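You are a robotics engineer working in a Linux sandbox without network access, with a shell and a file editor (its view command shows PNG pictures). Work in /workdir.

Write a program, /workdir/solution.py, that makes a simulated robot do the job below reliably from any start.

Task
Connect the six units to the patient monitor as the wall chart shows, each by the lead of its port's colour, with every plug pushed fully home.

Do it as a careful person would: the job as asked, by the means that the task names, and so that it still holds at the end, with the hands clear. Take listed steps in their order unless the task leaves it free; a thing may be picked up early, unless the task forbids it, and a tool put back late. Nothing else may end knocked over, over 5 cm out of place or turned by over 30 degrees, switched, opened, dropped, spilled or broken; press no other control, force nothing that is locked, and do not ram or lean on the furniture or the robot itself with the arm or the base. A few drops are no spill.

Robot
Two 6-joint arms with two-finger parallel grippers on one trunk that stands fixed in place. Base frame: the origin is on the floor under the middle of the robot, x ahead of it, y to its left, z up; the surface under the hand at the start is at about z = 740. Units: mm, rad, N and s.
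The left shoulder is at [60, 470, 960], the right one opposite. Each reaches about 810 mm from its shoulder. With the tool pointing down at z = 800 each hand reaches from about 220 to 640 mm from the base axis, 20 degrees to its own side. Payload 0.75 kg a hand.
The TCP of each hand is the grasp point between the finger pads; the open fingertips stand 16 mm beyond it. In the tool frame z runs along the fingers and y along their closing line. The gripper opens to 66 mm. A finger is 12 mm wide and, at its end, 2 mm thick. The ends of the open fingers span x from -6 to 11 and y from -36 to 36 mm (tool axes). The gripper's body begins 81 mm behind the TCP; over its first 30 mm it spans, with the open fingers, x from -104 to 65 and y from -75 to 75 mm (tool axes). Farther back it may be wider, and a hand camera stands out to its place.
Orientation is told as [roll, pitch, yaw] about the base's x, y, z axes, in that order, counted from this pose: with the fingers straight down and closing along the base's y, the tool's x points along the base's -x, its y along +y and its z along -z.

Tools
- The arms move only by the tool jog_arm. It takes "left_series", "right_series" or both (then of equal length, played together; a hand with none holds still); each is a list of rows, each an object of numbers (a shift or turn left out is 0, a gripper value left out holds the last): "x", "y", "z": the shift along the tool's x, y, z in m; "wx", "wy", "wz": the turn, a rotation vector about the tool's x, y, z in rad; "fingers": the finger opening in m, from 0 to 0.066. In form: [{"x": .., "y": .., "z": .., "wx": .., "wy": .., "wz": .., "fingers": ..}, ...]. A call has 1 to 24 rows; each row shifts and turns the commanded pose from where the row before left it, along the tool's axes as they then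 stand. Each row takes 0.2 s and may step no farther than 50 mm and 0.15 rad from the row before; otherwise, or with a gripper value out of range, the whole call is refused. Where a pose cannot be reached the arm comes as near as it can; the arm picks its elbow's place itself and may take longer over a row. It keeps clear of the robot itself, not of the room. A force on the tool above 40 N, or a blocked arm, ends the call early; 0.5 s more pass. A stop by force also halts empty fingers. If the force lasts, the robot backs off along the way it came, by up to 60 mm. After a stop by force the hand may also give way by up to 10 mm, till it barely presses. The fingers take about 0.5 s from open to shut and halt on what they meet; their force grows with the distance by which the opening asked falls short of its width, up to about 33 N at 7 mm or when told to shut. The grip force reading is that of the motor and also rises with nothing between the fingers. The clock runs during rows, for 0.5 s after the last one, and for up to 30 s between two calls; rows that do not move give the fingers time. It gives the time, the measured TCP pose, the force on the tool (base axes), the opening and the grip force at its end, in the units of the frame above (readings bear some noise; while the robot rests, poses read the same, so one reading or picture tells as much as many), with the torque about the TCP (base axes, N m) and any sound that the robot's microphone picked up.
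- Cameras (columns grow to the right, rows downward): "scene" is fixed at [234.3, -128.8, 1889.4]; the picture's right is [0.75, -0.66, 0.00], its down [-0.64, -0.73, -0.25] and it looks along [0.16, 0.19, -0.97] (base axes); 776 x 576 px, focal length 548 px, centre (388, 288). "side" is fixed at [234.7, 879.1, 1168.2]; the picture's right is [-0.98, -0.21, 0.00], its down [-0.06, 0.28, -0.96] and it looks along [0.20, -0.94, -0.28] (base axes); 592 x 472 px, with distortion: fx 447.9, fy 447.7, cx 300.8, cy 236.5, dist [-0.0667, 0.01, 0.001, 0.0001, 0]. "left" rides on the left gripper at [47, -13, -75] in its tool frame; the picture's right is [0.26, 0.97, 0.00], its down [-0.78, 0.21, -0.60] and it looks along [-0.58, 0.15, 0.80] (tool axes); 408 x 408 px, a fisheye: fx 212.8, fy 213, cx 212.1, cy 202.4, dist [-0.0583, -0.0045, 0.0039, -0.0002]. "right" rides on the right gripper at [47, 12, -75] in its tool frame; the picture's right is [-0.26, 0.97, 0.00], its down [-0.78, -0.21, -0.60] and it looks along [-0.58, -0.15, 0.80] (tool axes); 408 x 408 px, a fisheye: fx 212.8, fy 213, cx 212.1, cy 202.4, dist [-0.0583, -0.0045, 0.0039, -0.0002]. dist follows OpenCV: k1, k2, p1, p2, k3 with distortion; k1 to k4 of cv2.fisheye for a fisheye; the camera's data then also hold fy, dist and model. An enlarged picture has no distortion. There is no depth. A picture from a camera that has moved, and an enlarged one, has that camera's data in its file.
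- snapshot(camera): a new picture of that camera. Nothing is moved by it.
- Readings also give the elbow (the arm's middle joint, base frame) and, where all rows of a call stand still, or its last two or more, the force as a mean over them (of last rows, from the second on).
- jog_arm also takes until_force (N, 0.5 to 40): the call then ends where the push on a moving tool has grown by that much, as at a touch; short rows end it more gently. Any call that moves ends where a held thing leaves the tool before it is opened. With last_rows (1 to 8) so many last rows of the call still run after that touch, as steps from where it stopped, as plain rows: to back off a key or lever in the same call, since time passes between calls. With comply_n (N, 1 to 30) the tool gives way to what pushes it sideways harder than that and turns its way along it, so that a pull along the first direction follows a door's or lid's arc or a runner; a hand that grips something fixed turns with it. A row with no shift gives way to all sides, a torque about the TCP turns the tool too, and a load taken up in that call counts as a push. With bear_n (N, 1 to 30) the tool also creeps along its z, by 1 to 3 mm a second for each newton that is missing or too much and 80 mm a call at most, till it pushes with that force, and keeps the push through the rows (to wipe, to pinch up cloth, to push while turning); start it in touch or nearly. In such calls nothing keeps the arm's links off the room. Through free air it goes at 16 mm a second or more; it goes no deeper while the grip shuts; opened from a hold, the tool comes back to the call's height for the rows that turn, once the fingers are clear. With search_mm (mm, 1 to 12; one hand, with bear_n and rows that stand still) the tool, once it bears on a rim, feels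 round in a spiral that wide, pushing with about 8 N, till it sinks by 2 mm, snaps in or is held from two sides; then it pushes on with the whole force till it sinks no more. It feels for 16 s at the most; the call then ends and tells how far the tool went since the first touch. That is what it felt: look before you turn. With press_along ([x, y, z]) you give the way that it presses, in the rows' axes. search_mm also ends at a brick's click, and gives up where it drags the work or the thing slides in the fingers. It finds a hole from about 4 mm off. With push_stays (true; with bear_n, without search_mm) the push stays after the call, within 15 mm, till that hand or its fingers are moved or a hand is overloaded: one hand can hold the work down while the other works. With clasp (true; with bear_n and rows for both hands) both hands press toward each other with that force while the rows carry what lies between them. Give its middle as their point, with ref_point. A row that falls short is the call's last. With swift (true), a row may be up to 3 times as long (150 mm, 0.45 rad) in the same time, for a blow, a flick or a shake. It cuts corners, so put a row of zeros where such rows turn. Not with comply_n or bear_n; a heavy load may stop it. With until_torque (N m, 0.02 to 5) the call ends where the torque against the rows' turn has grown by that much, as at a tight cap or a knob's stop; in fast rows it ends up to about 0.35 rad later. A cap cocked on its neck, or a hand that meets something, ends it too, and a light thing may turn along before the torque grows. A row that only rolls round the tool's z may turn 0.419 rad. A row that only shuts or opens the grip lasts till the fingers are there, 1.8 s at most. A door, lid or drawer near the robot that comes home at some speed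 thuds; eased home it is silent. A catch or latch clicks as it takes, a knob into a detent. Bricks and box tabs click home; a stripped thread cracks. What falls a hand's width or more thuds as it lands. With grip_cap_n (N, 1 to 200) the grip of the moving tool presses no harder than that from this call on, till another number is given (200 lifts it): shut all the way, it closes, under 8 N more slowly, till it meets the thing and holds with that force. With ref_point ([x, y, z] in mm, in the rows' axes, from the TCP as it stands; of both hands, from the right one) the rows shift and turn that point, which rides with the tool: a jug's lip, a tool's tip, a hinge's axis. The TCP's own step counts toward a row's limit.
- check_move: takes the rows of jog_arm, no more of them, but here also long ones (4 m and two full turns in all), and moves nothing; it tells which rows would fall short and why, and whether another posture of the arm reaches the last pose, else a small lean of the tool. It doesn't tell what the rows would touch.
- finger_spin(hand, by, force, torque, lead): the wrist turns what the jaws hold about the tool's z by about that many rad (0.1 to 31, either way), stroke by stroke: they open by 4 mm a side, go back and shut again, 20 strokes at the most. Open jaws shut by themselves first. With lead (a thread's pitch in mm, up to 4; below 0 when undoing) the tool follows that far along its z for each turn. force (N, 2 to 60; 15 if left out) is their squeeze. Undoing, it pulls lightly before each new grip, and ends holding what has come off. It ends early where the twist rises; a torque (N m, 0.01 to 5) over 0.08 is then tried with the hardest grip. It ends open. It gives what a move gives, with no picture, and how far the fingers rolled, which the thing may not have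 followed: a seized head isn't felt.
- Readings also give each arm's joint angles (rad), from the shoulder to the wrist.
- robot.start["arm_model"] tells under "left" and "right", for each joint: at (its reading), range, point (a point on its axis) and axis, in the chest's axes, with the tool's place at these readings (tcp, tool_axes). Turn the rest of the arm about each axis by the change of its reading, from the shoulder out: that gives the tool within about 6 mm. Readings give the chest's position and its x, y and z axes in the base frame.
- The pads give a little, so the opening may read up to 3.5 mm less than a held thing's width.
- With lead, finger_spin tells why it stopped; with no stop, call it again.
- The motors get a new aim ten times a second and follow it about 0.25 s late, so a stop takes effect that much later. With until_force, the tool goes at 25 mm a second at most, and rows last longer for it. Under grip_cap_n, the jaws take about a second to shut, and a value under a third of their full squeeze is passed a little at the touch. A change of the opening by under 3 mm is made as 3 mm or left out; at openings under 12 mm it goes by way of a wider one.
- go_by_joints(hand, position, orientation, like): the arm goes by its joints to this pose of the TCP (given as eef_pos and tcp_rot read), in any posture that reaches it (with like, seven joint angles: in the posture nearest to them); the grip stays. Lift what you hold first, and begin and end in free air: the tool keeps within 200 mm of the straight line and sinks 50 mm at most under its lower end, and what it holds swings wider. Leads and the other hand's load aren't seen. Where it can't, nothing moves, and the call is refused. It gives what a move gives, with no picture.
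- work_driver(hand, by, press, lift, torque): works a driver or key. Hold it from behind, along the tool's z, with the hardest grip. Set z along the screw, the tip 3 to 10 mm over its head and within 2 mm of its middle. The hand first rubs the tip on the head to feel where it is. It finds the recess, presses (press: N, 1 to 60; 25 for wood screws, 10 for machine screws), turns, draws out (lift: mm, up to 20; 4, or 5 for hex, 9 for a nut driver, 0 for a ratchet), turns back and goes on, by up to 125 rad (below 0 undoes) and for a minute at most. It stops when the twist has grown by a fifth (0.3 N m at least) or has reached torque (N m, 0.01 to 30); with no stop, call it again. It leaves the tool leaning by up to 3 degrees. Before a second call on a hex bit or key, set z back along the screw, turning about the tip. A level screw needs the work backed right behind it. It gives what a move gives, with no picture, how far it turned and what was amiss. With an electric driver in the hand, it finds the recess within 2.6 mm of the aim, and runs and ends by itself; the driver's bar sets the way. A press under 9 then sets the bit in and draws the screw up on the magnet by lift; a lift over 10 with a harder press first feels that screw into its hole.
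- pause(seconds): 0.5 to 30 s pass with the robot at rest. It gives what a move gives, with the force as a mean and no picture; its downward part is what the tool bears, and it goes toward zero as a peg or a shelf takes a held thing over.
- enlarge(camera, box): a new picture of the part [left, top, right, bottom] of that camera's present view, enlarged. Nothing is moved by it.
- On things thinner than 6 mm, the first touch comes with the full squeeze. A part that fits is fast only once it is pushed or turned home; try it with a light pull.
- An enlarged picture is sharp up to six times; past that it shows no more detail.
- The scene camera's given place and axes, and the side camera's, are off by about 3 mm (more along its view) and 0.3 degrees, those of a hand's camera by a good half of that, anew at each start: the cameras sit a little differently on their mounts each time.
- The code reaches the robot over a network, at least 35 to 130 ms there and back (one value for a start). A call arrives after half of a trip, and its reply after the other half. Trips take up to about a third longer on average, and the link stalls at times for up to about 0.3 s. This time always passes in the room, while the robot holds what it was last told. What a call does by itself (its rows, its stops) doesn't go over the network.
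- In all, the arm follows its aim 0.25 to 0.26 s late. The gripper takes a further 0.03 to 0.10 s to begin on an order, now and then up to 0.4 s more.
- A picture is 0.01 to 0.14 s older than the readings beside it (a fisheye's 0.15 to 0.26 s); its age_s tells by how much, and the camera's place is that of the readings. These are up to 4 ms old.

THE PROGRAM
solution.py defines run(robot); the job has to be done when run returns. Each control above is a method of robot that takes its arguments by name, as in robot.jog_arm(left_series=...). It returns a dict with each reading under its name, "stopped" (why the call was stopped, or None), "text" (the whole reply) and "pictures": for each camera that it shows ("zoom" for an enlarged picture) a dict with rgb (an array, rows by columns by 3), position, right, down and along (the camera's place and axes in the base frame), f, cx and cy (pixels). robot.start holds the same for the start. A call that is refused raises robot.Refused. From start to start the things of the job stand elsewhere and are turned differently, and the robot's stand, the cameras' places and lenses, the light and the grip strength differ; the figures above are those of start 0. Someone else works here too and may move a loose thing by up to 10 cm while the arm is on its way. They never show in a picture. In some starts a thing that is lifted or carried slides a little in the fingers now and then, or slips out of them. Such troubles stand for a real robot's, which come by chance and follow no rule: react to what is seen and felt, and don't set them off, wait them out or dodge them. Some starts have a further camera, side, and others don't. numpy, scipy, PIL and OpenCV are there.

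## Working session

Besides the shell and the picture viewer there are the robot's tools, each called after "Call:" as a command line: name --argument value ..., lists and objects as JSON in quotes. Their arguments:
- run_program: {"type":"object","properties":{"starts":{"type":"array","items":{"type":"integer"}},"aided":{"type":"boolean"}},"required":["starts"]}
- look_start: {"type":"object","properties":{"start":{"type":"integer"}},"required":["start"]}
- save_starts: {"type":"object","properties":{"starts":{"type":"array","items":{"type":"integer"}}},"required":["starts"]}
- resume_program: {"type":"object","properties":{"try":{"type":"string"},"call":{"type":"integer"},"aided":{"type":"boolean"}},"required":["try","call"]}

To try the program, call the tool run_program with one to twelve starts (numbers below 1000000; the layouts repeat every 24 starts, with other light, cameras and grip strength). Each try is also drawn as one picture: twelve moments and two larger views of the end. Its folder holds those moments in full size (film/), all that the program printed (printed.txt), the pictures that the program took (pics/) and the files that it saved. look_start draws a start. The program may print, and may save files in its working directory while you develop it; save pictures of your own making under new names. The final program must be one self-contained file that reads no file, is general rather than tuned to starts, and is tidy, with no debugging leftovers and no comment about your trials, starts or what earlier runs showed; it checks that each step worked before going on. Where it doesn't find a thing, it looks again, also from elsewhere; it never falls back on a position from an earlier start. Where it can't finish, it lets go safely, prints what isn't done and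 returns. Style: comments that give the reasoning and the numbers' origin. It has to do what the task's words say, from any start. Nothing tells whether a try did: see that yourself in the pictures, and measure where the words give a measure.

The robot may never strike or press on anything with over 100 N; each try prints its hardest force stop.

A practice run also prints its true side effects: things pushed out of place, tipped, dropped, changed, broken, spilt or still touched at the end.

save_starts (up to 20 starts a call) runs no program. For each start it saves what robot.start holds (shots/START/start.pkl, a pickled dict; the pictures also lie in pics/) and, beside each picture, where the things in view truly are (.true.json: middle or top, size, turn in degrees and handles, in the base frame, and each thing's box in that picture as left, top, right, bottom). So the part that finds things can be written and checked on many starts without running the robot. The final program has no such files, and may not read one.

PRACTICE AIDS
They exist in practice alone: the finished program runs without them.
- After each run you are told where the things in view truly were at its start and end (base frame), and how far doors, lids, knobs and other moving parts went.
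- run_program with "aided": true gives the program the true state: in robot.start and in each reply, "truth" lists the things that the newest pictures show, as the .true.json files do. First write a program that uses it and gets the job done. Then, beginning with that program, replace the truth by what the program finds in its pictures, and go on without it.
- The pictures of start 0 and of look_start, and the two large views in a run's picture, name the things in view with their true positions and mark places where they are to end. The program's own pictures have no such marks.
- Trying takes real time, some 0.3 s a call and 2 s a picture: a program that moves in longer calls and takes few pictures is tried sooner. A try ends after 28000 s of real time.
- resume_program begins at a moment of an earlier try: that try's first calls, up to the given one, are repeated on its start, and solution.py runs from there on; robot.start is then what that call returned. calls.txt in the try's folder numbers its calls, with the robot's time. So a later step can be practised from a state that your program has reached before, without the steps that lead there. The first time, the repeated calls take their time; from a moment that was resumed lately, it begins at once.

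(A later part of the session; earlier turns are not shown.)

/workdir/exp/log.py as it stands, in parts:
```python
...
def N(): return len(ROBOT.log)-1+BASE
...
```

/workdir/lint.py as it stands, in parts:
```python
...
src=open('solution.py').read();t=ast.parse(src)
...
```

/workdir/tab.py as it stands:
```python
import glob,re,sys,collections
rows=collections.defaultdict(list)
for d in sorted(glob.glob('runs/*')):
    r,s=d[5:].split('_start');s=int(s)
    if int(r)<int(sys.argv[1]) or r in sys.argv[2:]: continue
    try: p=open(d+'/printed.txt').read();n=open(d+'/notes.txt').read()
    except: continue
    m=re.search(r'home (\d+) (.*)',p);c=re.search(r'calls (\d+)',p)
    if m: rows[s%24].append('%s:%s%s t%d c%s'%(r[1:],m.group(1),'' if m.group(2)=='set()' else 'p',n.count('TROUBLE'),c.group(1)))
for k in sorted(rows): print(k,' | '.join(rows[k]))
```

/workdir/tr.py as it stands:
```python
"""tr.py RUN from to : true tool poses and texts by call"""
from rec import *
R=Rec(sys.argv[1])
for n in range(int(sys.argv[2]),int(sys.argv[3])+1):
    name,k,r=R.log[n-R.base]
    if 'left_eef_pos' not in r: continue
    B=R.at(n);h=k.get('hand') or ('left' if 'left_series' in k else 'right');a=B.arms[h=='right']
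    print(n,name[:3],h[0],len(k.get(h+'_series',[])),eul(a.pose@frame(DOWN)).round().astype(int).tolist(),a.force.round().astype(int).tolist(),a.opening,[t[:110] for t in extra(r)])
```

```bash
cd /workdir; ls -la src src_056 src_055 src_054; ls -la *.py *.md *.sh | head -80; sleep 20; ls -la runs/056_start312
```

```text
src:
total 164
drwxr-xr-x  2 agent agent  4096 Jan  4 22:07 .
drwxr-xr-x 25 agent agent  4096 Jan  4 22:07 ..
-rw-r--r--  1 agent agent  6534 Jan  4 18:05 m1_geom.py
-rw-r--r--  1 agent agent 25933 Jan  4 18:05 m2_vision.py
-rw-r--r--  1 agent agent 12908 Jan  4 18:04 m3_arm.py
-rw-r--r--  1 agent agent  7737 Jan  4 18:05 m4_room.py
-rw-r--r--  1 agent agent 18347 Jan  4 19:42 m5_scene.py
-rw-r--r--  1 agent agent 35481 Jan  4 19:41 m6_ways.py
-rw-r--r--  1 agent agent 38377 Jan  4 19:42 m7_job.py

src_054:
total 8
drwxr-xr-x  2 agent agent 4096 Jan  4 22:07 .
drwxr-xr-x 25 agent agent 4096 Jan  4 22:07 ..

src_055:
total 8
drwxr-xr-x  2 agent agent 4096 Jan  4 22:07 .
drwxr-xr-x 25 agent agent 4096 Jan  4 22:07 ..

src_056:
total 8
drwxr-xr-x  2 agent agent 4096 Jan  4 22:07 .
drwxr-xr-x 25 agent agent 4096 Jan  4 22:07 ..
-rw-r--r-- 1 agent agent   1365 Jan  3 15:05 an.py
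-rw-r--r-- 1 agent agent    773 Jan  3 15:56 an2.py
-rw-r--r-- 1 agent agent    902 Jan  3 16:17 an3.py
-rw-r--r-- 1 agent agent   5633 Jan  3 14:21 arm.py
-rw-r--r-- 1 agent agent   4128 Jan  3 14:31 ba.py
-rw-r--r-- 1 agent agent   6239 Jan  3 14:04 base.py
-rw-r--r-- 1 agent agent    604 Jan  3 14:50 build.py
-rw-r--r-- 1 agent agent   2947 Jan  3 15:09 dbg.py
-rw-r--r-- 1 agent agent    199 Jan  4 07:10 e.py
-rw-r--r-- 1 agent agent    750 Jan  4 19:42 e_.py
-rw-r--r-- 1 agent agent    357 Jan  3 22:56 ed.py
-rwxr-xr-x 1 agent agent    220 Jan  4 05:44 ev.sh
-rw-r--r-- 1 agent agent   1918 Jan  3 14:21 expbase.py
-rw-r--r-- 1 agent agent   1040 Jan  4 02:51 g1.py
-rw-r--r-- 1 agent agent   1094 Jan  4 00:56 lay.py
-rw-r--r-- 1 agent agent   1421 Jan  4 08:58 mo.py
-rw-r--r-- 1 agent agent    628 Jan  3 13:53 mont.py
-rw-r--r-- 1 agent agent    439 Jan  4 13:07 ms.py
-rw-r--r-- 1 agent agent    786 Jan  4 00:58 near.py
-rwxr-xr-x 1 agent agent    146 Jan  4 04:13 ns.sh
-rwxr-xr-x 1 agent agent    252 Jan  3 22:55 nt.sh
-rw-r--r-- 1 agent agent   1263 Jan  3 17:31 plan_view.py
-rw-r--r-- 1 agent agent   1155 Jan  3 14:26 plot.py
-rw-r--r-- 1 agent agent    538 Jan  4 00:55 pv.py
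-rw-r--r-- 1 agent agent   3012 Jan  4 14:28 rec.py
-rw-r--r-- 1 agent agent   1045 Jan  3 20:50 replay.py
-rw-r--r-- 1 agent agent   1142 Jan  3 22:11 show.py
-rw-r--r-- 1 agent agent 141523 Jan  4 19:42 solution.py
-rw-r--r-- 1 agent agent    515 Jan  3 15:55 strip.py
-rw-r--r-- 1 agent agent    853 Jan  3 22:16 surveys.py
-rw-r--r-- 1 agent agent    938 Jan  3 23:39 sv.py
-rw-r--r-- 1 agent agent    796 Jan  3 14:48 t1.py
-rw-r--r-- 1 agent agent    356 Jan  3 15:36 t10.py
-rw-r--r-- 1 agent agent   1921 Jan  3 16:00 t11.py
-rw-r--r-- 1 agent agent    684 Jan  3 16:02 t12.py
-rw-r--r-- 1 agent agent    552 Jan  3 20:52 t13.py
-rw-r--r-- 1 agent agent    767 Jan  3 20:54 t14.py
-rw-r--r-- 1 agent agent    651 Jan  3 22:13 t15.py
-rw-r--r-- 1 agent agent    447 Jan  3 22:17 t16.py
-rw-r--r-- 1 agent agent    430 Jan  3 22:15 t17.py
-rw-r--r-- 1 agent agent    791 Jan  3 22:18 t18.py
-rw-r--r-- 1 agent agent   1582 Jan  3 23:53 t19.py
-rw-r--r-- 1 agent agent    420 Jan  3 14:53 t2.py
-rw-r--r-- 1 agent agent    514 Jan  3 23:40 t20.py
-rw-r--r-- 1 agent agent   1185 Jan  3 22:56 t21.py
-rw-r--r-- 1 agent agent    879 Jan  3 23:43 t22.py
-rw-r--r-- 1 agent agent    574 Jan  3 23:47 t23.py
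-rw-r--r-- 1 agent agent    670 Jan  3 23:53 t24.py
-rw-r--r-- 1 agent agent    898 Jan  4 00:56 t25.py
-rw-r--r-- 1 agent agent   1051 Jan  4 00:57 t26.py
-rw-r--r-- 1 agent agent    587 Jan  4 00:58 t27.py
-rw-r--r-- 1 agent agent   1180 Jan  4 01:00 t28.py
-rw-r--r-- 1 agent agent    512 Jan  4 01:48 t29.py
-rw-r--r-- 1 agent agent    915 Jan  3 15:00 t3.py
-rw-r--r-- 1 agent agent    381 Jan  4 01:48 t30.py
-rw-r--r-- 1 agent agent    894 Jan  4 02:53 t31.py
-rw-r--r-- 1 agent agent   1228 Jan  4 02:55 t32.py
-rw-r--r-- 1 agent agent    602 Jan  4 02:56 t33.py
-rw-r--r-- 1 agent agent    899 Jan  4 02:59 t34.py
-rw-r--r-- 1 agent agent   1072 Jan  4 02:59 t35.py
-rw-r--r-- 1 agent agent    937 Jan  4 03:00 t36.py
-rw-r--r-- 1 agent agent    647 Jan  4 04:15 t37.py
-rw-r--r-- 1 agent agent    502 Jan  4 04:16 t38.py
-rw-r--r-- 1 agent agent   1040 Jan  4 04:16 t39.py
-rw-r--r-- 1 agent agent    649 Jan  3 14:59 t4.py
-rw-r--r-- 1 agent agent    483 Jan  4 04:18 t40.py
-rw-r--r-- 1 agent agent    919 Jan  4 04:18 t41.py
-rw-r--r-- 1 agent agent    728 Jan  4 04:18 t42.py
-rw-r--r-- 1 agent agent   1445 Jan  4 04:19 t43.py
-rw-r--r-- 1 agent agent   1612 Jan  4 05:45 t44.py
-rw-r--r-- 1 agent agent    735 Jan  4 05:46 t45.py
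-rw-r--r-- 1 agent agent   1111 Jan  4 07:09 t46.py
-rw-r--r-- 1 agent agent    408 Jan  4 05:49 t47.py
-rw-r--r-- 1 agent agent    501 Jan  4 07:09 t48.py
-rw-r--r-- 1 agent agent    513 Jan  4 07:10 t49.py
-rw-r--r-- 1 agent agent    416 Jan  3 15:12 t5.py
-rw-r--r-- 1 agent agent    334 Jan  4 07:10 t50.py
-rw-r--r-- 1 agent agent    427 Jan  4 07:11 t51.py
-rw-r--r-- 1 agent agent    509 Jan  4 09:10 t52.py
total 16
drwxr-xr-x   2 agent agent  4096 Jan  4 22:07 .
drwxr-xr-x 273 agent agent 12288 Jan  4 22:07 ..
```

```bash
cd /workdir && md5sum solution.py && cp solution.py /tmp/sol_before.py && cat build.py && python3 build.py && md5sum solution.py && cp src/*.py src_056/ && cp solution.py solution_056_final.py; ls exp; ls lint.py tr.py tab.py; find runs -type f | wc -l; df -h /workdir | tail -1; du -sh /workdir
```

```text
99df056f992b356e875496f8eb6fdd82  solution.py
"""python3 build.py            -> final solution.py
   python3 build.py EXP        -> src + exp/log.py + exp/EXP.py (EXP defines main(robot))"""
import sys,re,glob
files=sorted(glob.glob('src/m*.py'))
if len(sys.argv)>1: files+=['exp/log.py']+['exp/%s.py'%e for e in sys.argv[1:]]
out=''
for f in files:
    s=open(f).read()
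    s=re.sub(r'^from (\w+) import \*\n+','',s,flags=re.M)
    if len(sys.argv)==1: s=re.sub(r'^.*# DEV\n','',s,flags=re.M)
    out+=s.rstrip('\n')+'\n\n\n'
open('solution.py','w').write(out.rstrip('\n')+'\n')
compile(out,'solution.py','exec')
print(len(out.split('\n')),'lines')
2559 lines
99df056f992b356e875496f8eb6fdd82  solution.py
common.py
e10.py
e11.py
e12.py
e14.py
e15.py
e16.py
e17.py
e18.py
e19.py
e4.py
e5.py
e6.py
e7.py
e8.py
e9.py
log.py
tab.py
tr.py
7955
/dev/vda        252G   12G   70G  15% /
11G	/workdirls: cannot access 'lint.py': No such file or directory
```

```bash
cd /workdir && sed -n 1,520p solution.py
```

```text
"""Connects six units to a patient monitor, each by the lead of its port's colour.

Only the hand cameras are used. Each arm first learns its joints' zero errors from looks at the monitor. The monitor
and the units slide more easily than a plug goes in, so they are eased back against the rail behind them. Then, plug by
plug: find it, grasp it, see how it sits in the fingers, sight its port and push until it snaps. At the end every plug
is looked at once more.
"""
import collections
import itertools

import cv2
import numpy as np
from scipy.spatial import ConvexHull
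from scipy.spatial.transform import Rotation

# ---------------------------------------------------------------- the things
# Sizes are in mm, measured in calibrated pictures. A device's frame lies on its face at the middle of its
# port (of the row of ports, for the monitor), x into the device, z up. A plug's frame lies in the middle of
# its body, x towards the tip.
TABLE = 740.
PORT_HEIGHT = 40.
PLATE = (30., 26.)                  # the coloured plate round each port
ROW = {'yellow': 90., 'red': 54., 'blue': 18., 'green': -18., 'black': -54., 'orange': -90.}  # plates on the monitor
COLOURS = tuple(ROW)
BODY = np.array([14., 9., 7.])      # half sizes of a plug's body
RELIEF = 12.                        # the cone between body and cable
TIP = {'yellow': 30., 'red': 9., 'blue': 9., 'green': 13., 'black': 9.5, 'orange': 30.}
SHORT = ('yellow', 'orange')              # leads of 300 mm
LONG = ('red', 'blue', 'green', 'black')  # leads of 500 mm
ROUND = ('yellow', 'black', 'orange')     # these tips go in at any roll


# ---------------------------------------------------------------- poses
def frame(R=np.eye(3), t=(0, 0, 0)):
    T = np.eye(4)
    T[:3, :3], T[:3, 3] = R, t
    return T


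def turn(v):
    return cv2.Rodrigues(np.array(v, float))[0]


def turn_of(R):
    return Rotation.from_matrix(R).as_rotvec()


def inv(T):
    return frame(T[:3, :3].T, -T[:3, :3].T @ T[:3, 3])


def apply(T, P):
    return np.asarray(P, float) @ T[:3, :3].T + T[:3, 3]


def norm(v):
    return np.linalg.norm(v, axis=-1)


def unit(v):
    return v / (norm(v)[..., None] + 1e-12)


def wrap(a):
    return (a + np.pi) % (2 * np.pi) - np.pi


def nudge(T, d):
    """T shifted by d[:3] and turned by d[3:], in its own axes."""
    return T @ frame(turn(d[3:]), d[:3])


def offset(A, B):
    """The nudge that takes A to B."""
    D = inv(A) @ B
    return np.r_[D[:3, 3], turn_of(D[:3, :3])]


def adjoint(T):
    """Rewrites a small nudge of the frame T as one of the frame that T is given in."""
    R = T[:3, :3]
    return np.block([[R, np.cross(T[:3, 3], R.T).T], [np.zeros((3, 3)), R]])


def shifted(T, d):
    return frame(T[:3, :3], T[:3, 3] + d)


def along(T, x, y=0., z=0.):
    return T @ frame(t=[x, y, z])


def upright(p, yaw):
    return frame(turn([0, 0, yaw]), p)


def yaw_of(T):
    return np.arctan2(T[1, 0], T[0, 0])


def roll_of(T):
    return np.arctan2(T[2, 1], T[2, 2])


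def rolled(T, angle):
    return T @ frame(turn([angle, 0, 0]))


def level(T):
    return upright(T[:3, 3], yaw_of(T))


def raised(T, height):
    return shifted(T, [0, 0, height])


def lattice(*axes):
    return np.array(list(itertools.product(*axes)), float)


def spread(*sigma):
    return np.diag(np.square(sigma))


# ---------------------------------------------------------------- the arms' geometry
# Link lengths, joint senses and ranges are those of robot.start["arm_model"].
DOWN = np.diag([-1., 1., -1.])
SHOULDER = {'left': np.array([60., 470., 960.]), 'right': np.array([60., -470., 960.])}
SENSE = {'left': np.array([-1., 1., 1., -1., 1., -1.]), 'right': np.ones(6)}
UPPER, FORE, HAND = np.array([59.55, 0., 300.]), 300., 199.75
LOW = np.array([-3.05, -1.81, .04, -3.05, -1.83, -3.05])
HIGH = np.array([3.05, 1.22, 3.10, 3.05, 2.19, 3.05])


def about(axis, angle):
    """Turns about a coordinate axis, for an array of angles."""
    i, j = (axis + 1) % 3, (axis + 2) % 3
    R = np.zeros(np.shape(angle) + (3, 3))
    R[..., axis, axis] = 1
    R[..., i, i] = R[..., j, j] = np.cos(angle)
    R[..., j, i] = np.sin(angle)
    R[..., i, j] = -R[..., j, i]
    return R


def links(hand, q):
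    """For joint angles q[..., 6]: a point on each joint's axis, these axes, the tool's axes and the TCP."""
    upper = about(2, q[..., 0]) @ about(1, q[..., 1])
    fore = upper @ about(1, q[..., 2]) @ about(2, q[..., 3])
    R = fore @ about(1, q[..., 4]) @ about(2, q[..., 5])
    elbow = SHOULDER[hand] + upper @ UPPER
    wrist = elbow + FORE * fore[..., 2]
    zero = 0 * elbow
    points = np.stack([zero + SHOULDER[hand]] * 2 + [elbow] + [wrist] * 3, -2)
    axes = np.stack([zero + [0, 0, 1], upper[..., 1], upper[..., 1], fore[..., 2], fore[..., 1], R[..., 2]], -2)
    return points, axes, R, wrist + HAND * R[..., 2]


def forward(hand, q):
    return frame(*links(hand, q)[2:])


def jacobian(hand, q):
    """The tool's nudge for each radian of each joint."""
    points, axes, R, tcp = links(hand, q)
    return np.vstack([R.T @ np.cross(axes, tcp - points).T, R.T @ axes.T])


def postures(hand, T):
    """The two elbow-up postures (wrist bent either way) that put the tool at T."""
    w = T[:3, 3] - HAND * T[:3, 2] - SHOULDER[hand]
    upper, lean = norm(UPPER), np.arctan2(UPPER[0], UPPER[2])
    c = (w @ w - upper ** 2 - FORE ** 2) / (2 * upper * FORE)
    if abs(c) > .995:
        return []
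    bend, waist = np.arccos(c), np.arctan2(w[1], w[0])
    shoulder = np.arctan2(np.hypot(w[0], w[1]), w[2]) - np.arctan2(FORE * np.sin(bend), upper + FORE * c) - lean
    M = (about(2, waist) @ about(1, shoulder + bend + lean)).T @ T[:3, :3]
    wrist = np.arccos(np.clip(M[2, 2], -1, 1))
    return [np.array([waist, shoulder, bend + lean, np.arctan2(s * M[1, 2], s * M[0, 2]), s * wrist,
                      np.arctan2(s * M[2, 1], -s * M[2, 0])]) for s in (1, -1)]


def nearest(hand, T, q):
    return min((q + wrap(s - q) for s in postures(hand, T)), key=lambda s: np.abs(s - q).sum(), default=None)


def weight_torque(hand, q):
    """N m that gravity puts on each joint, from rough masses (kg) of upper arm, forearm and hand."""
    points, axes, R, tcp = links(hand, q)
    torque = np.zeros(6)
    for mass, place, joints in ((.8, .3 * points[1] + .7 * points[2], 2), (.75, .47 * points[2] + .53 * points[3], 3),
                                (1., tcp - 110 * R[:, 2] - 10 * R[:, 0], 6)):
        torque[:joints] += (np.cross(place - points, [0, 0, -9.81e-3 * mass]) * axes).sum(1)[:joints]
    return torque


# ---------------------------------------------------------------- pictures
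# A finger as two convex pieces in the tool frame, y counted outward from its pad.
FINGER = (np.array([[0, 0, 15], [10, 0, 15.5], [0, 2, 15], [10, 2, 15.5], [-21, 6, -54], [20, 5.5, -37],
                    [23, 20, -38], [-15, 20, -54], [20, 7, -60]]),
          np.array([[x, y, z] for y in (6.5, 34)
                    for x, z in ((20, -37), (28, -43), (32, -54), (28, -81), (-20, -81), (-20, -56))]))
FINGER_PLANES = [ConvexHull(piece).equations for piece in FINGER]
# Hue of each lead in degrees, and how far light and camera may shift it.
HUE = {'red': (4, 11), 'orange': (24, 10), 'yellow': (48, 12), 'green': (125, 35), 'blue': (219, 22)}
WHITE = np.array([1.03, 1, .95])  # the tint of the monitor's face that these hues go with


def camera_pose(picture):
    axes = np.c_[picture['right'], picture['down'], picture['along']]
    return frame(Rotation.from_matrix(axes).as_matrix(), picture['position'])


class View:
    """A hand camera's picture, placed by the arm's joints and calibration rather than by the given pose."""

    def __init__(self, picture, arm):
        self.arm, self.readings, self.opening = arm, arm.readings.copy(), arm.opening
        self.rgb = np.float32(np.minimum(picture['rgb'] * arm.gains, 255 * arm.gains.min()))  # glare stays white
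        self.size = np.array(self.rgb.shape[1::-1])
        self.f = np.array([picture['f'], picture.get('fy', picture['f'])])
        self.c = np.array([picture['cx'], picture['cy']])
        self.k = picture['dist'] if picture.get('model') == 'fisheye' else None
        self.place()

    def place(self):
        self.tool = forward(self.arm.hand, self.readings + self.arm.offsets)
        self.pose = self.tool @ self.arm.mount
        self.eye = self.pose[:3, 3]

    def bend(self, angle):
        return np.polyval([*self.k[::-1], 1], np.minimum(angle, 1.4) ** 2)

    def project(self, P):
        X = (P - self.eye) @ self.pose[:3, :3]
        if self.k is None:
            return X[..., :2] / np.maximum(X[..., 2:], 1e-3) * self.f + self.c
        angle = np.arctan2(norm(X[..., :2]), X[..., 2])
        return unit(X[..., :2]) * (angle * self.bend(angle))[..., None] * self.f + self.c

    def rays(self, uv):
        m = (uv - self.c) / self.f
        z = np.ones_like(m[..., :1])
        if self.k is not None:
            angle = radius = norm(m)[..., None]
            for _ in range(6):
                angle = radius / self.bend(angle)
            m, z = unit(m) * np.sin(angle), np.cos(angle)
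        return unit(np.concatenate([m, z], -1)) @ self.pose[:3, :3].T

    def on_level(self, uv, z):
        d = self.rays(uv)
        return self.eye + d * (z - self.eye[2]) / np.minimum(d[..., 2:], -1e-3)

    def inside(self, uv, margin=0):
        """Within the picture and within the lens's circle, which ends 1 rad off the axis."""
        radius = norm((uv - self.c) / self.f)
        return ((uv >= margin) & (uv <= self.size - 1 - margin)).all(-1) & (radius < (1.5 if self.k is None else .93))

    def behind_fingers(self, uv, margin=2.5):
        d = self.rays(uv) @ self.tool[:3, :3]
        hit = np.zeros(d.shape[:-1], bool)
        for side, planes in itertools.product((-1, 1), FINGER_PLANES):
            eye = self.arm.mount[:3, 3] * [1, side, 1] - [0, self.opening / 2, 0]
            rate = (d * [1, side, 1]) @ planes[:, :3].T
            t = (margin - planes[:, :3] @ eye - planes[:, 3]) / np.where(np.abs(rate) < 1e-9, 1e-9, rate)
            hit |= np.where(rate < 0, t, 0).max(-1) < np.where(rate > 0, t, 1e9).min(-1)
        return hit

    def sample(self, uv, image):
        flat = np.clip(uv, -9, 9999).astype(np.float32).reshape(-1, uv.shape[-2], 2)
        values = np.concatenate([cv2.remap(image, part, None, cv2.INTER_LINEAR, borderMode=cv2.BORDER_REPLICATE)
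                                 for part in np.array_split(flat, len(flat) // 30000 + 1)])
        return values.reshape(uv.shape[:-1] + image.shape[2:])

    def balance(self, P, share):
        """Takes a share of the camera's colour cast out of this and all later views; P are mostly white points."""
        whites = self.sample(self.project(P), self.rgb)[self.shows(P)]
        if len(whites) > len(P) / 2:
            cast = (np.median(whites, 0) + 1) / WHITE
            change = (cast.mean() / cast) ** share
            self.arm.gains, self.rgb = self.arm.gains * change, self.rgb * np.float32(change)

    def cover(self, P, colour, black=.5):
        """How far each point is seen in a lead's colour. Against the table, which fills most views, black is half as
        bright; a glossy top two thirds."""
        rgb = self.sample(self.project(P), self.rgb)
        if colour == 'black':
            return ramp(rgb.max(-1) / np.percentile(self.rgb.max(-1), 70), black, black - .15) * pale(rgb)
        return likeness(rgb, colour)

    def shows(self, P, margin=2.5):
        uv = self.project(P)
        return self.inside(uv) & ~self.behind_fingers(uv, margin)

    def area(self, P, colour, black=.5, where=True):
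        """How many points of a 1 mm grid lie well within a cable of a colour; fringes and specks do not count."""
        return cv2.erode(np.float32(self.cover(P, colour, black) * self.shows(P, 4)), np.ones((3, 3))).sum(where=where)

    def clutter(self, P, own=None):
        """How far any lead covers each point. The own lead, which is about to move, counts less, and a point out of
        sight counts a little."""
        covered = np.max([self.cover(P, colour) * (.3 if colour == own else 1) for colour in COLOURS], 0)
        return np.where(self.shows(P), covered, .05)


def ramp(x, low, high):
    return np.clip((x - low) / (high - low), 0, 1)


def likeness(rgb, colour):
    hsv = cv2.cvtColor(np.ascontiguousarray(rgb, np.float32).reshape(-1, 1, 3), cv2.COLOR_RGB2HSV).reshape(rgb.shape)
    hue, width = HUE[colour]
    off = np.abs((hsv[..., 0] - hue + 180) % 360 - 180) / width
    saturation = hsv[..., 1] * hsv[..., 2] / (hsv[..., 2] + 12)  # grain makes dark pixels look saturated
    least = .38 if colour in ('orange', 'yellow') else .25       # the table is a pale tint of these two
    return ramp(off, 1.3, .7) * ramp(saturation, least, least + .18)


def pale(rgb):
    return ramp(np.ptp(rgb, axis=-1) / (rgb.max(-1) + 10), .35, .25)


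def darker(a, b):
    return ramp(np.log((b.mean(-1) + 8) / (a.mean(-1) + 8)), 0, .45)


def dark_edge(inner, outer):
    return darker(inner, outer) * pale(outer)


def plate_edge(colour):
    if colour == 'black':  # the other plates are dark too, but their channels differ by over 0.3 of the face's white
        return lambda inner, outer: (dark_edge(inner, outer)
                                     * ramp(np.ptp(inner, axis=-1) / (outer.mean(-1) + 5), .25, .16))
    return lambda inner, outer: (ramp(likeness(inner, colour) - likeness(outer, colour), 0, 1) * pale(outer)
                                 * (outer.mean(-1) > inner.min(-1)))


def plug_edge(colour, faint=False):
    """With faint, any step in brightness counts in part: a held plug is seen against plates of its own colour and
    pads that mirror it, and a black one's glossy top is lighter than the screen."""
    def score(inner, outer):
        step = .6 * ramp(norm(np.log((inner + 20) / (outer + 20))), .05, .25) if faint else 0
        if colour == 'black':
            clear = np.maximum(darker(inner, outer), 1 - pale(outer))
            return np.maximum(clear, step) * pale(inner) * ramp(inner.mean(-1), 150, 110)
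        own = likeness(inner, colour)
        return np.maximum(own - likeness(outer, colour), step * own)
    return score


# ---------------------------------------------------------------- outlines
# An outline is an array of edge points, each with its place, its direction and the way out of the thing.
def stretch(a, b, out, n):
    a, b = np.array(a, float), np.array(b, float)
    s = (np.arange(n)[:, None] + .5) / n
    return np.hstack([a + s * (b - a), np.tile(unit(b - a), (n, 1)), np.tile(out, (n, 1))])


def rectangle(y, z, width, height, corner, n=16):
    a, b = width / 2, height / 2
    return np.vstack([stretch([0, y - a + corner, z + s * b], [0, y + a - corner, z + s * b], [0, 0, s], n)
                      for s in (-1, 1)] +
                     [stretch([0, y + s * a, z - b + corner], [0, y + s * a, z + b - corner], [0, s, 0], n)
                      for s in (-1, 1)])


def circle(middle, axis, radius, step):
    angles, across = np.arange(0, 2 * np.pi, step / radius)[:, None], unit(np.cross(axis, [.1, 1, .2]))
    out = np.cos(angles) * across + np.sin(angles) * np.cross(axis, across)
    return np.hstack([middle + radius * out, np.cross(axis, out), out])


def crosses_box(eye, P, centre, half):
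    """How far along the sight lines from eye (0) through P (1) they enter a box; inf where they miss it."""
    d = P - eye
    d = np.where(np.abs(d) < 1e-9, 1e-9, d)
    a, b = (np.subtract(centre, half) - eye) / d, (np.add(centre, half) - eye) / d
    enter, leave = np.minimum(a, b).max(-1), np.maximum(a, b).min(-1)
    return np.where((enter < leave) & (leave > 0), enter, np.inf)


def body_outline(eye, grazing, rounding=2., step=.8):
    """The silhouette of a plug's body, without the edges of faces that are seen at under grazing rad."""
    parts, inner, e = [], BODY - rounding, np.eye(3)
    for i, sj, sk, side in itertools.product(range(3), (-1, 1), (-1, 1), (-1, 1)):
        j, k = (i + 1) % 3, (i + 2) % 3
        middle = sj * inner[j] * e[j] + sk * inner[k] * e[k]
        v = (eye - middle) * (1 - e[i])
        c = min(rounding / norm(v), 1)
        n = c * unit(v) + side * np.sqrt(1 - c * c) * np.cross(e[i], unit(v))
        facing = max(sj * (eye - middle)[j], sk * (eye - middle)[k]) - rounding
        if n[j] * sj > 0 and n[k] * sk > 0 and facing > grazing * norm(eye - middle):
            parts.append(stretch(middle + rounding * n - inner[i] * e[i], middle + rounding * n + inner[i] * e[i],
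                                 n, int(2 * inner[i] / step)))
    for corner in itertools.product((-1, 1), repeat=3):
        ring = circle(inner * corner, unit(eye - inner * corner), rounding, step)
        parts.append(ring[(ring[:, 6:] * corner > 0).all(1)])
    return np.vstack(parts)


def relief_outline(eye, wide=4.5, narrow=2.8):
    v = eye * [0, 1, 1]
    c = (wide + (wide - narrow) / RELIEF * (eye[0] + BODY[0])) / norm(v)
    if abs(c) >= 1:
        return np.zeros((0, 9))
    normals = [c * unit(v) + s * np.sqrt(1 - c * c) * np.cross([1, 0, 0], unit(v)) for s in (-1, 1)]
    return np.vstack([stretch(wide * n - [BODY[0], 0, 0], narrow * n - [BODY[0] + RELIEF, 0, 0], n, 14)
                      for n in normals])


def plug_model(colour, held=False, grazing=.156):
    """Glossy faces mirror the background where they are seen at under 9 degrees, which shifts their edges.
    A held plug is seen from behind, so its cone lies before the body, and is near enough to show against it."""
    def parts(eye):
        body, relief = body_outline(eye, grazing), relief_outline(eye)
        body = body[crosses_box(eye, body[:, :3], [-22, 0, 0], [8, 3.5, 3.5]) == np.inf]
        if held:
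            foot = circle([-BODY[0], 0, 0], [1, 0, 0], 4.5, .8)
            relief = np.vstack([relief[::2], foot[foot[:, 6:] @ unit(eye * [0, 1, 1]) > 0]])
        else:
            relief = relief[crosses_box(eye, relief[:, :3], [0, 0, 0], BODY + .3) == np.inf]
        return [(np.vstack([body, relief]), plug_edge(colour, held))]
    return parts


def device_model(name):
    """A unit shows its plate; the monitor six plates with round corners, and its screen above them."""
    if name == 'monitor':
        parts = [(rectangle(y, 0, *PLATE, 4.5), plate_edge(colour)) for colour, y in ROW.items()]
        parts.append((rectangle(0, 104.2, 216, 111.8, 6, 30), dark_edge))
    else:
        parts = [(rectangle(0, 0, *PLATE, 1.5, 24), plate_edge(name))]
    return lambda eye: parts


def find_edges(view, T, outline, score, reach):
    """Looks up to reach pixels across an outline for the best edge; gives it to a fraction of a pixel."""
    P = apply(T, outline[:, :3])
    uv = view.project(P)
    tangent = unit(view.project(P + .1 * outline[:, 3:6] @ T[:3, :3].T) - uv)
    normal = tangent[:, ::-1] * [1, -1]
    normal *= np.sign(((view.project(P + .1 * outline[:, 6:] @ T[:3, :3].T) - uv) * normal).sum(1))[:, None]
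    gap = 3  # pixels from an edge to where its blur has ended
    s = np.arange(-reach - gap, reach + gap + 1)
    at = uv[:, None] + s[:, None] * normal[:, None]
    rgb = sum(view.sample(at + k * tangent[:, None], view.rgb) for k in (-1.5, 0, 1.5)) / 3
    inner, outer = rgb[:, :-2 * gap], rgb[:, 2 * gap:]
    good = score(inner, outer) * view.inside(at[:, gap:-gap], gap)
    steep = norm(rgb[:, gap + 1:1 - gap] - rgb[:, gap - 1:-gap - 1]) / (norm(outer - inner) + 5)
    best = (good * np.minimum(steep, 1) * np.exp(-.5 * (s[gap:-gap] / reach) ** 2)).argmax(1)
    i = np.arange(len(outline))
    window = rgb[i[:, None], best[:, None] + np.arange(2 * gap + 1)]
    contrast = window[:, :1] - window[:, -1:]
    covered = ((window - window[:, -1:]) * contrast).sum(-1) / ((contrast ** 2).sum(-1) + 1e-6)
    where = s[best] + np.clip(covered, -.2, 1.2).sum(1) - .5
    return uv + where[:, None] * normal, normal, (good[i, best] > .3) & (steep[i, best] > .25)


class Fit:
    """A thing's pose from its edges in one view, starting from the belief (T, cov).

    info and pull hold what the picture alone says: the cost of a nudge d is d.info.d / 2 - pull.d.
    share is the part of the edge points in sight that were found where the pose puts them.
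    """

    def __init__(self, view, T, cov, model, hidden=None, held=False):
        self.view, self.pose, self.hits, self.share = view, T, 0, 0.
        self.info, self.pull = np.zeros((6, 6)), np.zeros(6)
        prior, reach, rounds = np.linalg.inv(cov), None, 0
        while rounds < 2:
            parts = [part for part in model(apply(inv(self.pose), view.eye)) if len(part[0])]
            if not parts:
                return
            P = np.vstack([outline[:, :3] for outline, _ in parts])
            uv = view.project(apply(self.pose, P))
            seen = view.inside(uv, 3) & (held | ~view.behind_fingers(uv))
            if hidden:
                seen &= ~hidden(view, apply(self.pose, P))
            if seen.sum() < 8:
                return
            if reach is None:
                J = self.slopes(P[seen])[1]
                reach = np.clip(2 * np.median(np.sqrt(np.einsum('nai,ij,naj->n', J, cov, J))), 3, 45)
            found = [find_edges(view, self.pose, outline, score, round(reach)) for outline, score in parts]
            edges, normals, good = (np.concatenate(column) for column in zip(*found))
            good &= seen
            scale = max(.6, reach / 5)
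            for _ in range(4):
                at, J = self.slopes(P[good])
                miss, J = ((at - edges[good]) * normals[good]).sum(1), np.einsum('na,nai->ni', normals[good], J)
                weights = .36 / (scale ** 2 + miss ** 2)  # a point counts as good to a pixel; far ones fade out
                self.info, self.pull = J.T * weights @ J, -J.T * weights @ miss
                step = np.linalg.solve(self.info + prior, self.pull - prior @ offset(T, self.pose))
                self.pose, self.pull = nudge(self.pose, step), self.pull - self.info @ step
            rounds += reach <= 3
            reach = max(3, .6 * reach)
        self.hits = int((np.abs(miss) < max(1., .25 * view.f[0] / norm(view.eye - T[:3, 3]))).sum())
        self.share = self.hits / seen.sum()

    def slopes(self, P):
        at = [self.view.project(apply(nudge(self.pose, d), P)) for d in np.vstack([np.zeros(6), 1e-4 * np.eye(6)])]
        return at[0], np.stack([(a - at[0]) / 1e-4 for a in at[1:]], -1)

    def evidence(self):
        """info and pull, weakened by what the calibration leaves open of the camera's own place."""
        blur = np.linalg.inv(np.eye(6) + self.info @ camera_doubt(self.view, self.pose))
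        return blur @ self.info, blur @ self.pull


def camera_doubt(view, T):
    """The calibrated tool pose is good to 0.5 mm and 0.12 degrees: the same doubt for a thing at T."""
    A = adjoint(inv(T) @ view.tool)
    return A @ spread(.5, .5, .5, .002, .002, .002) @ A.T


def find_row(view, height):
    """The monitor's rough pose from the row of plates, even where the camera is degrees off; or None."""
```

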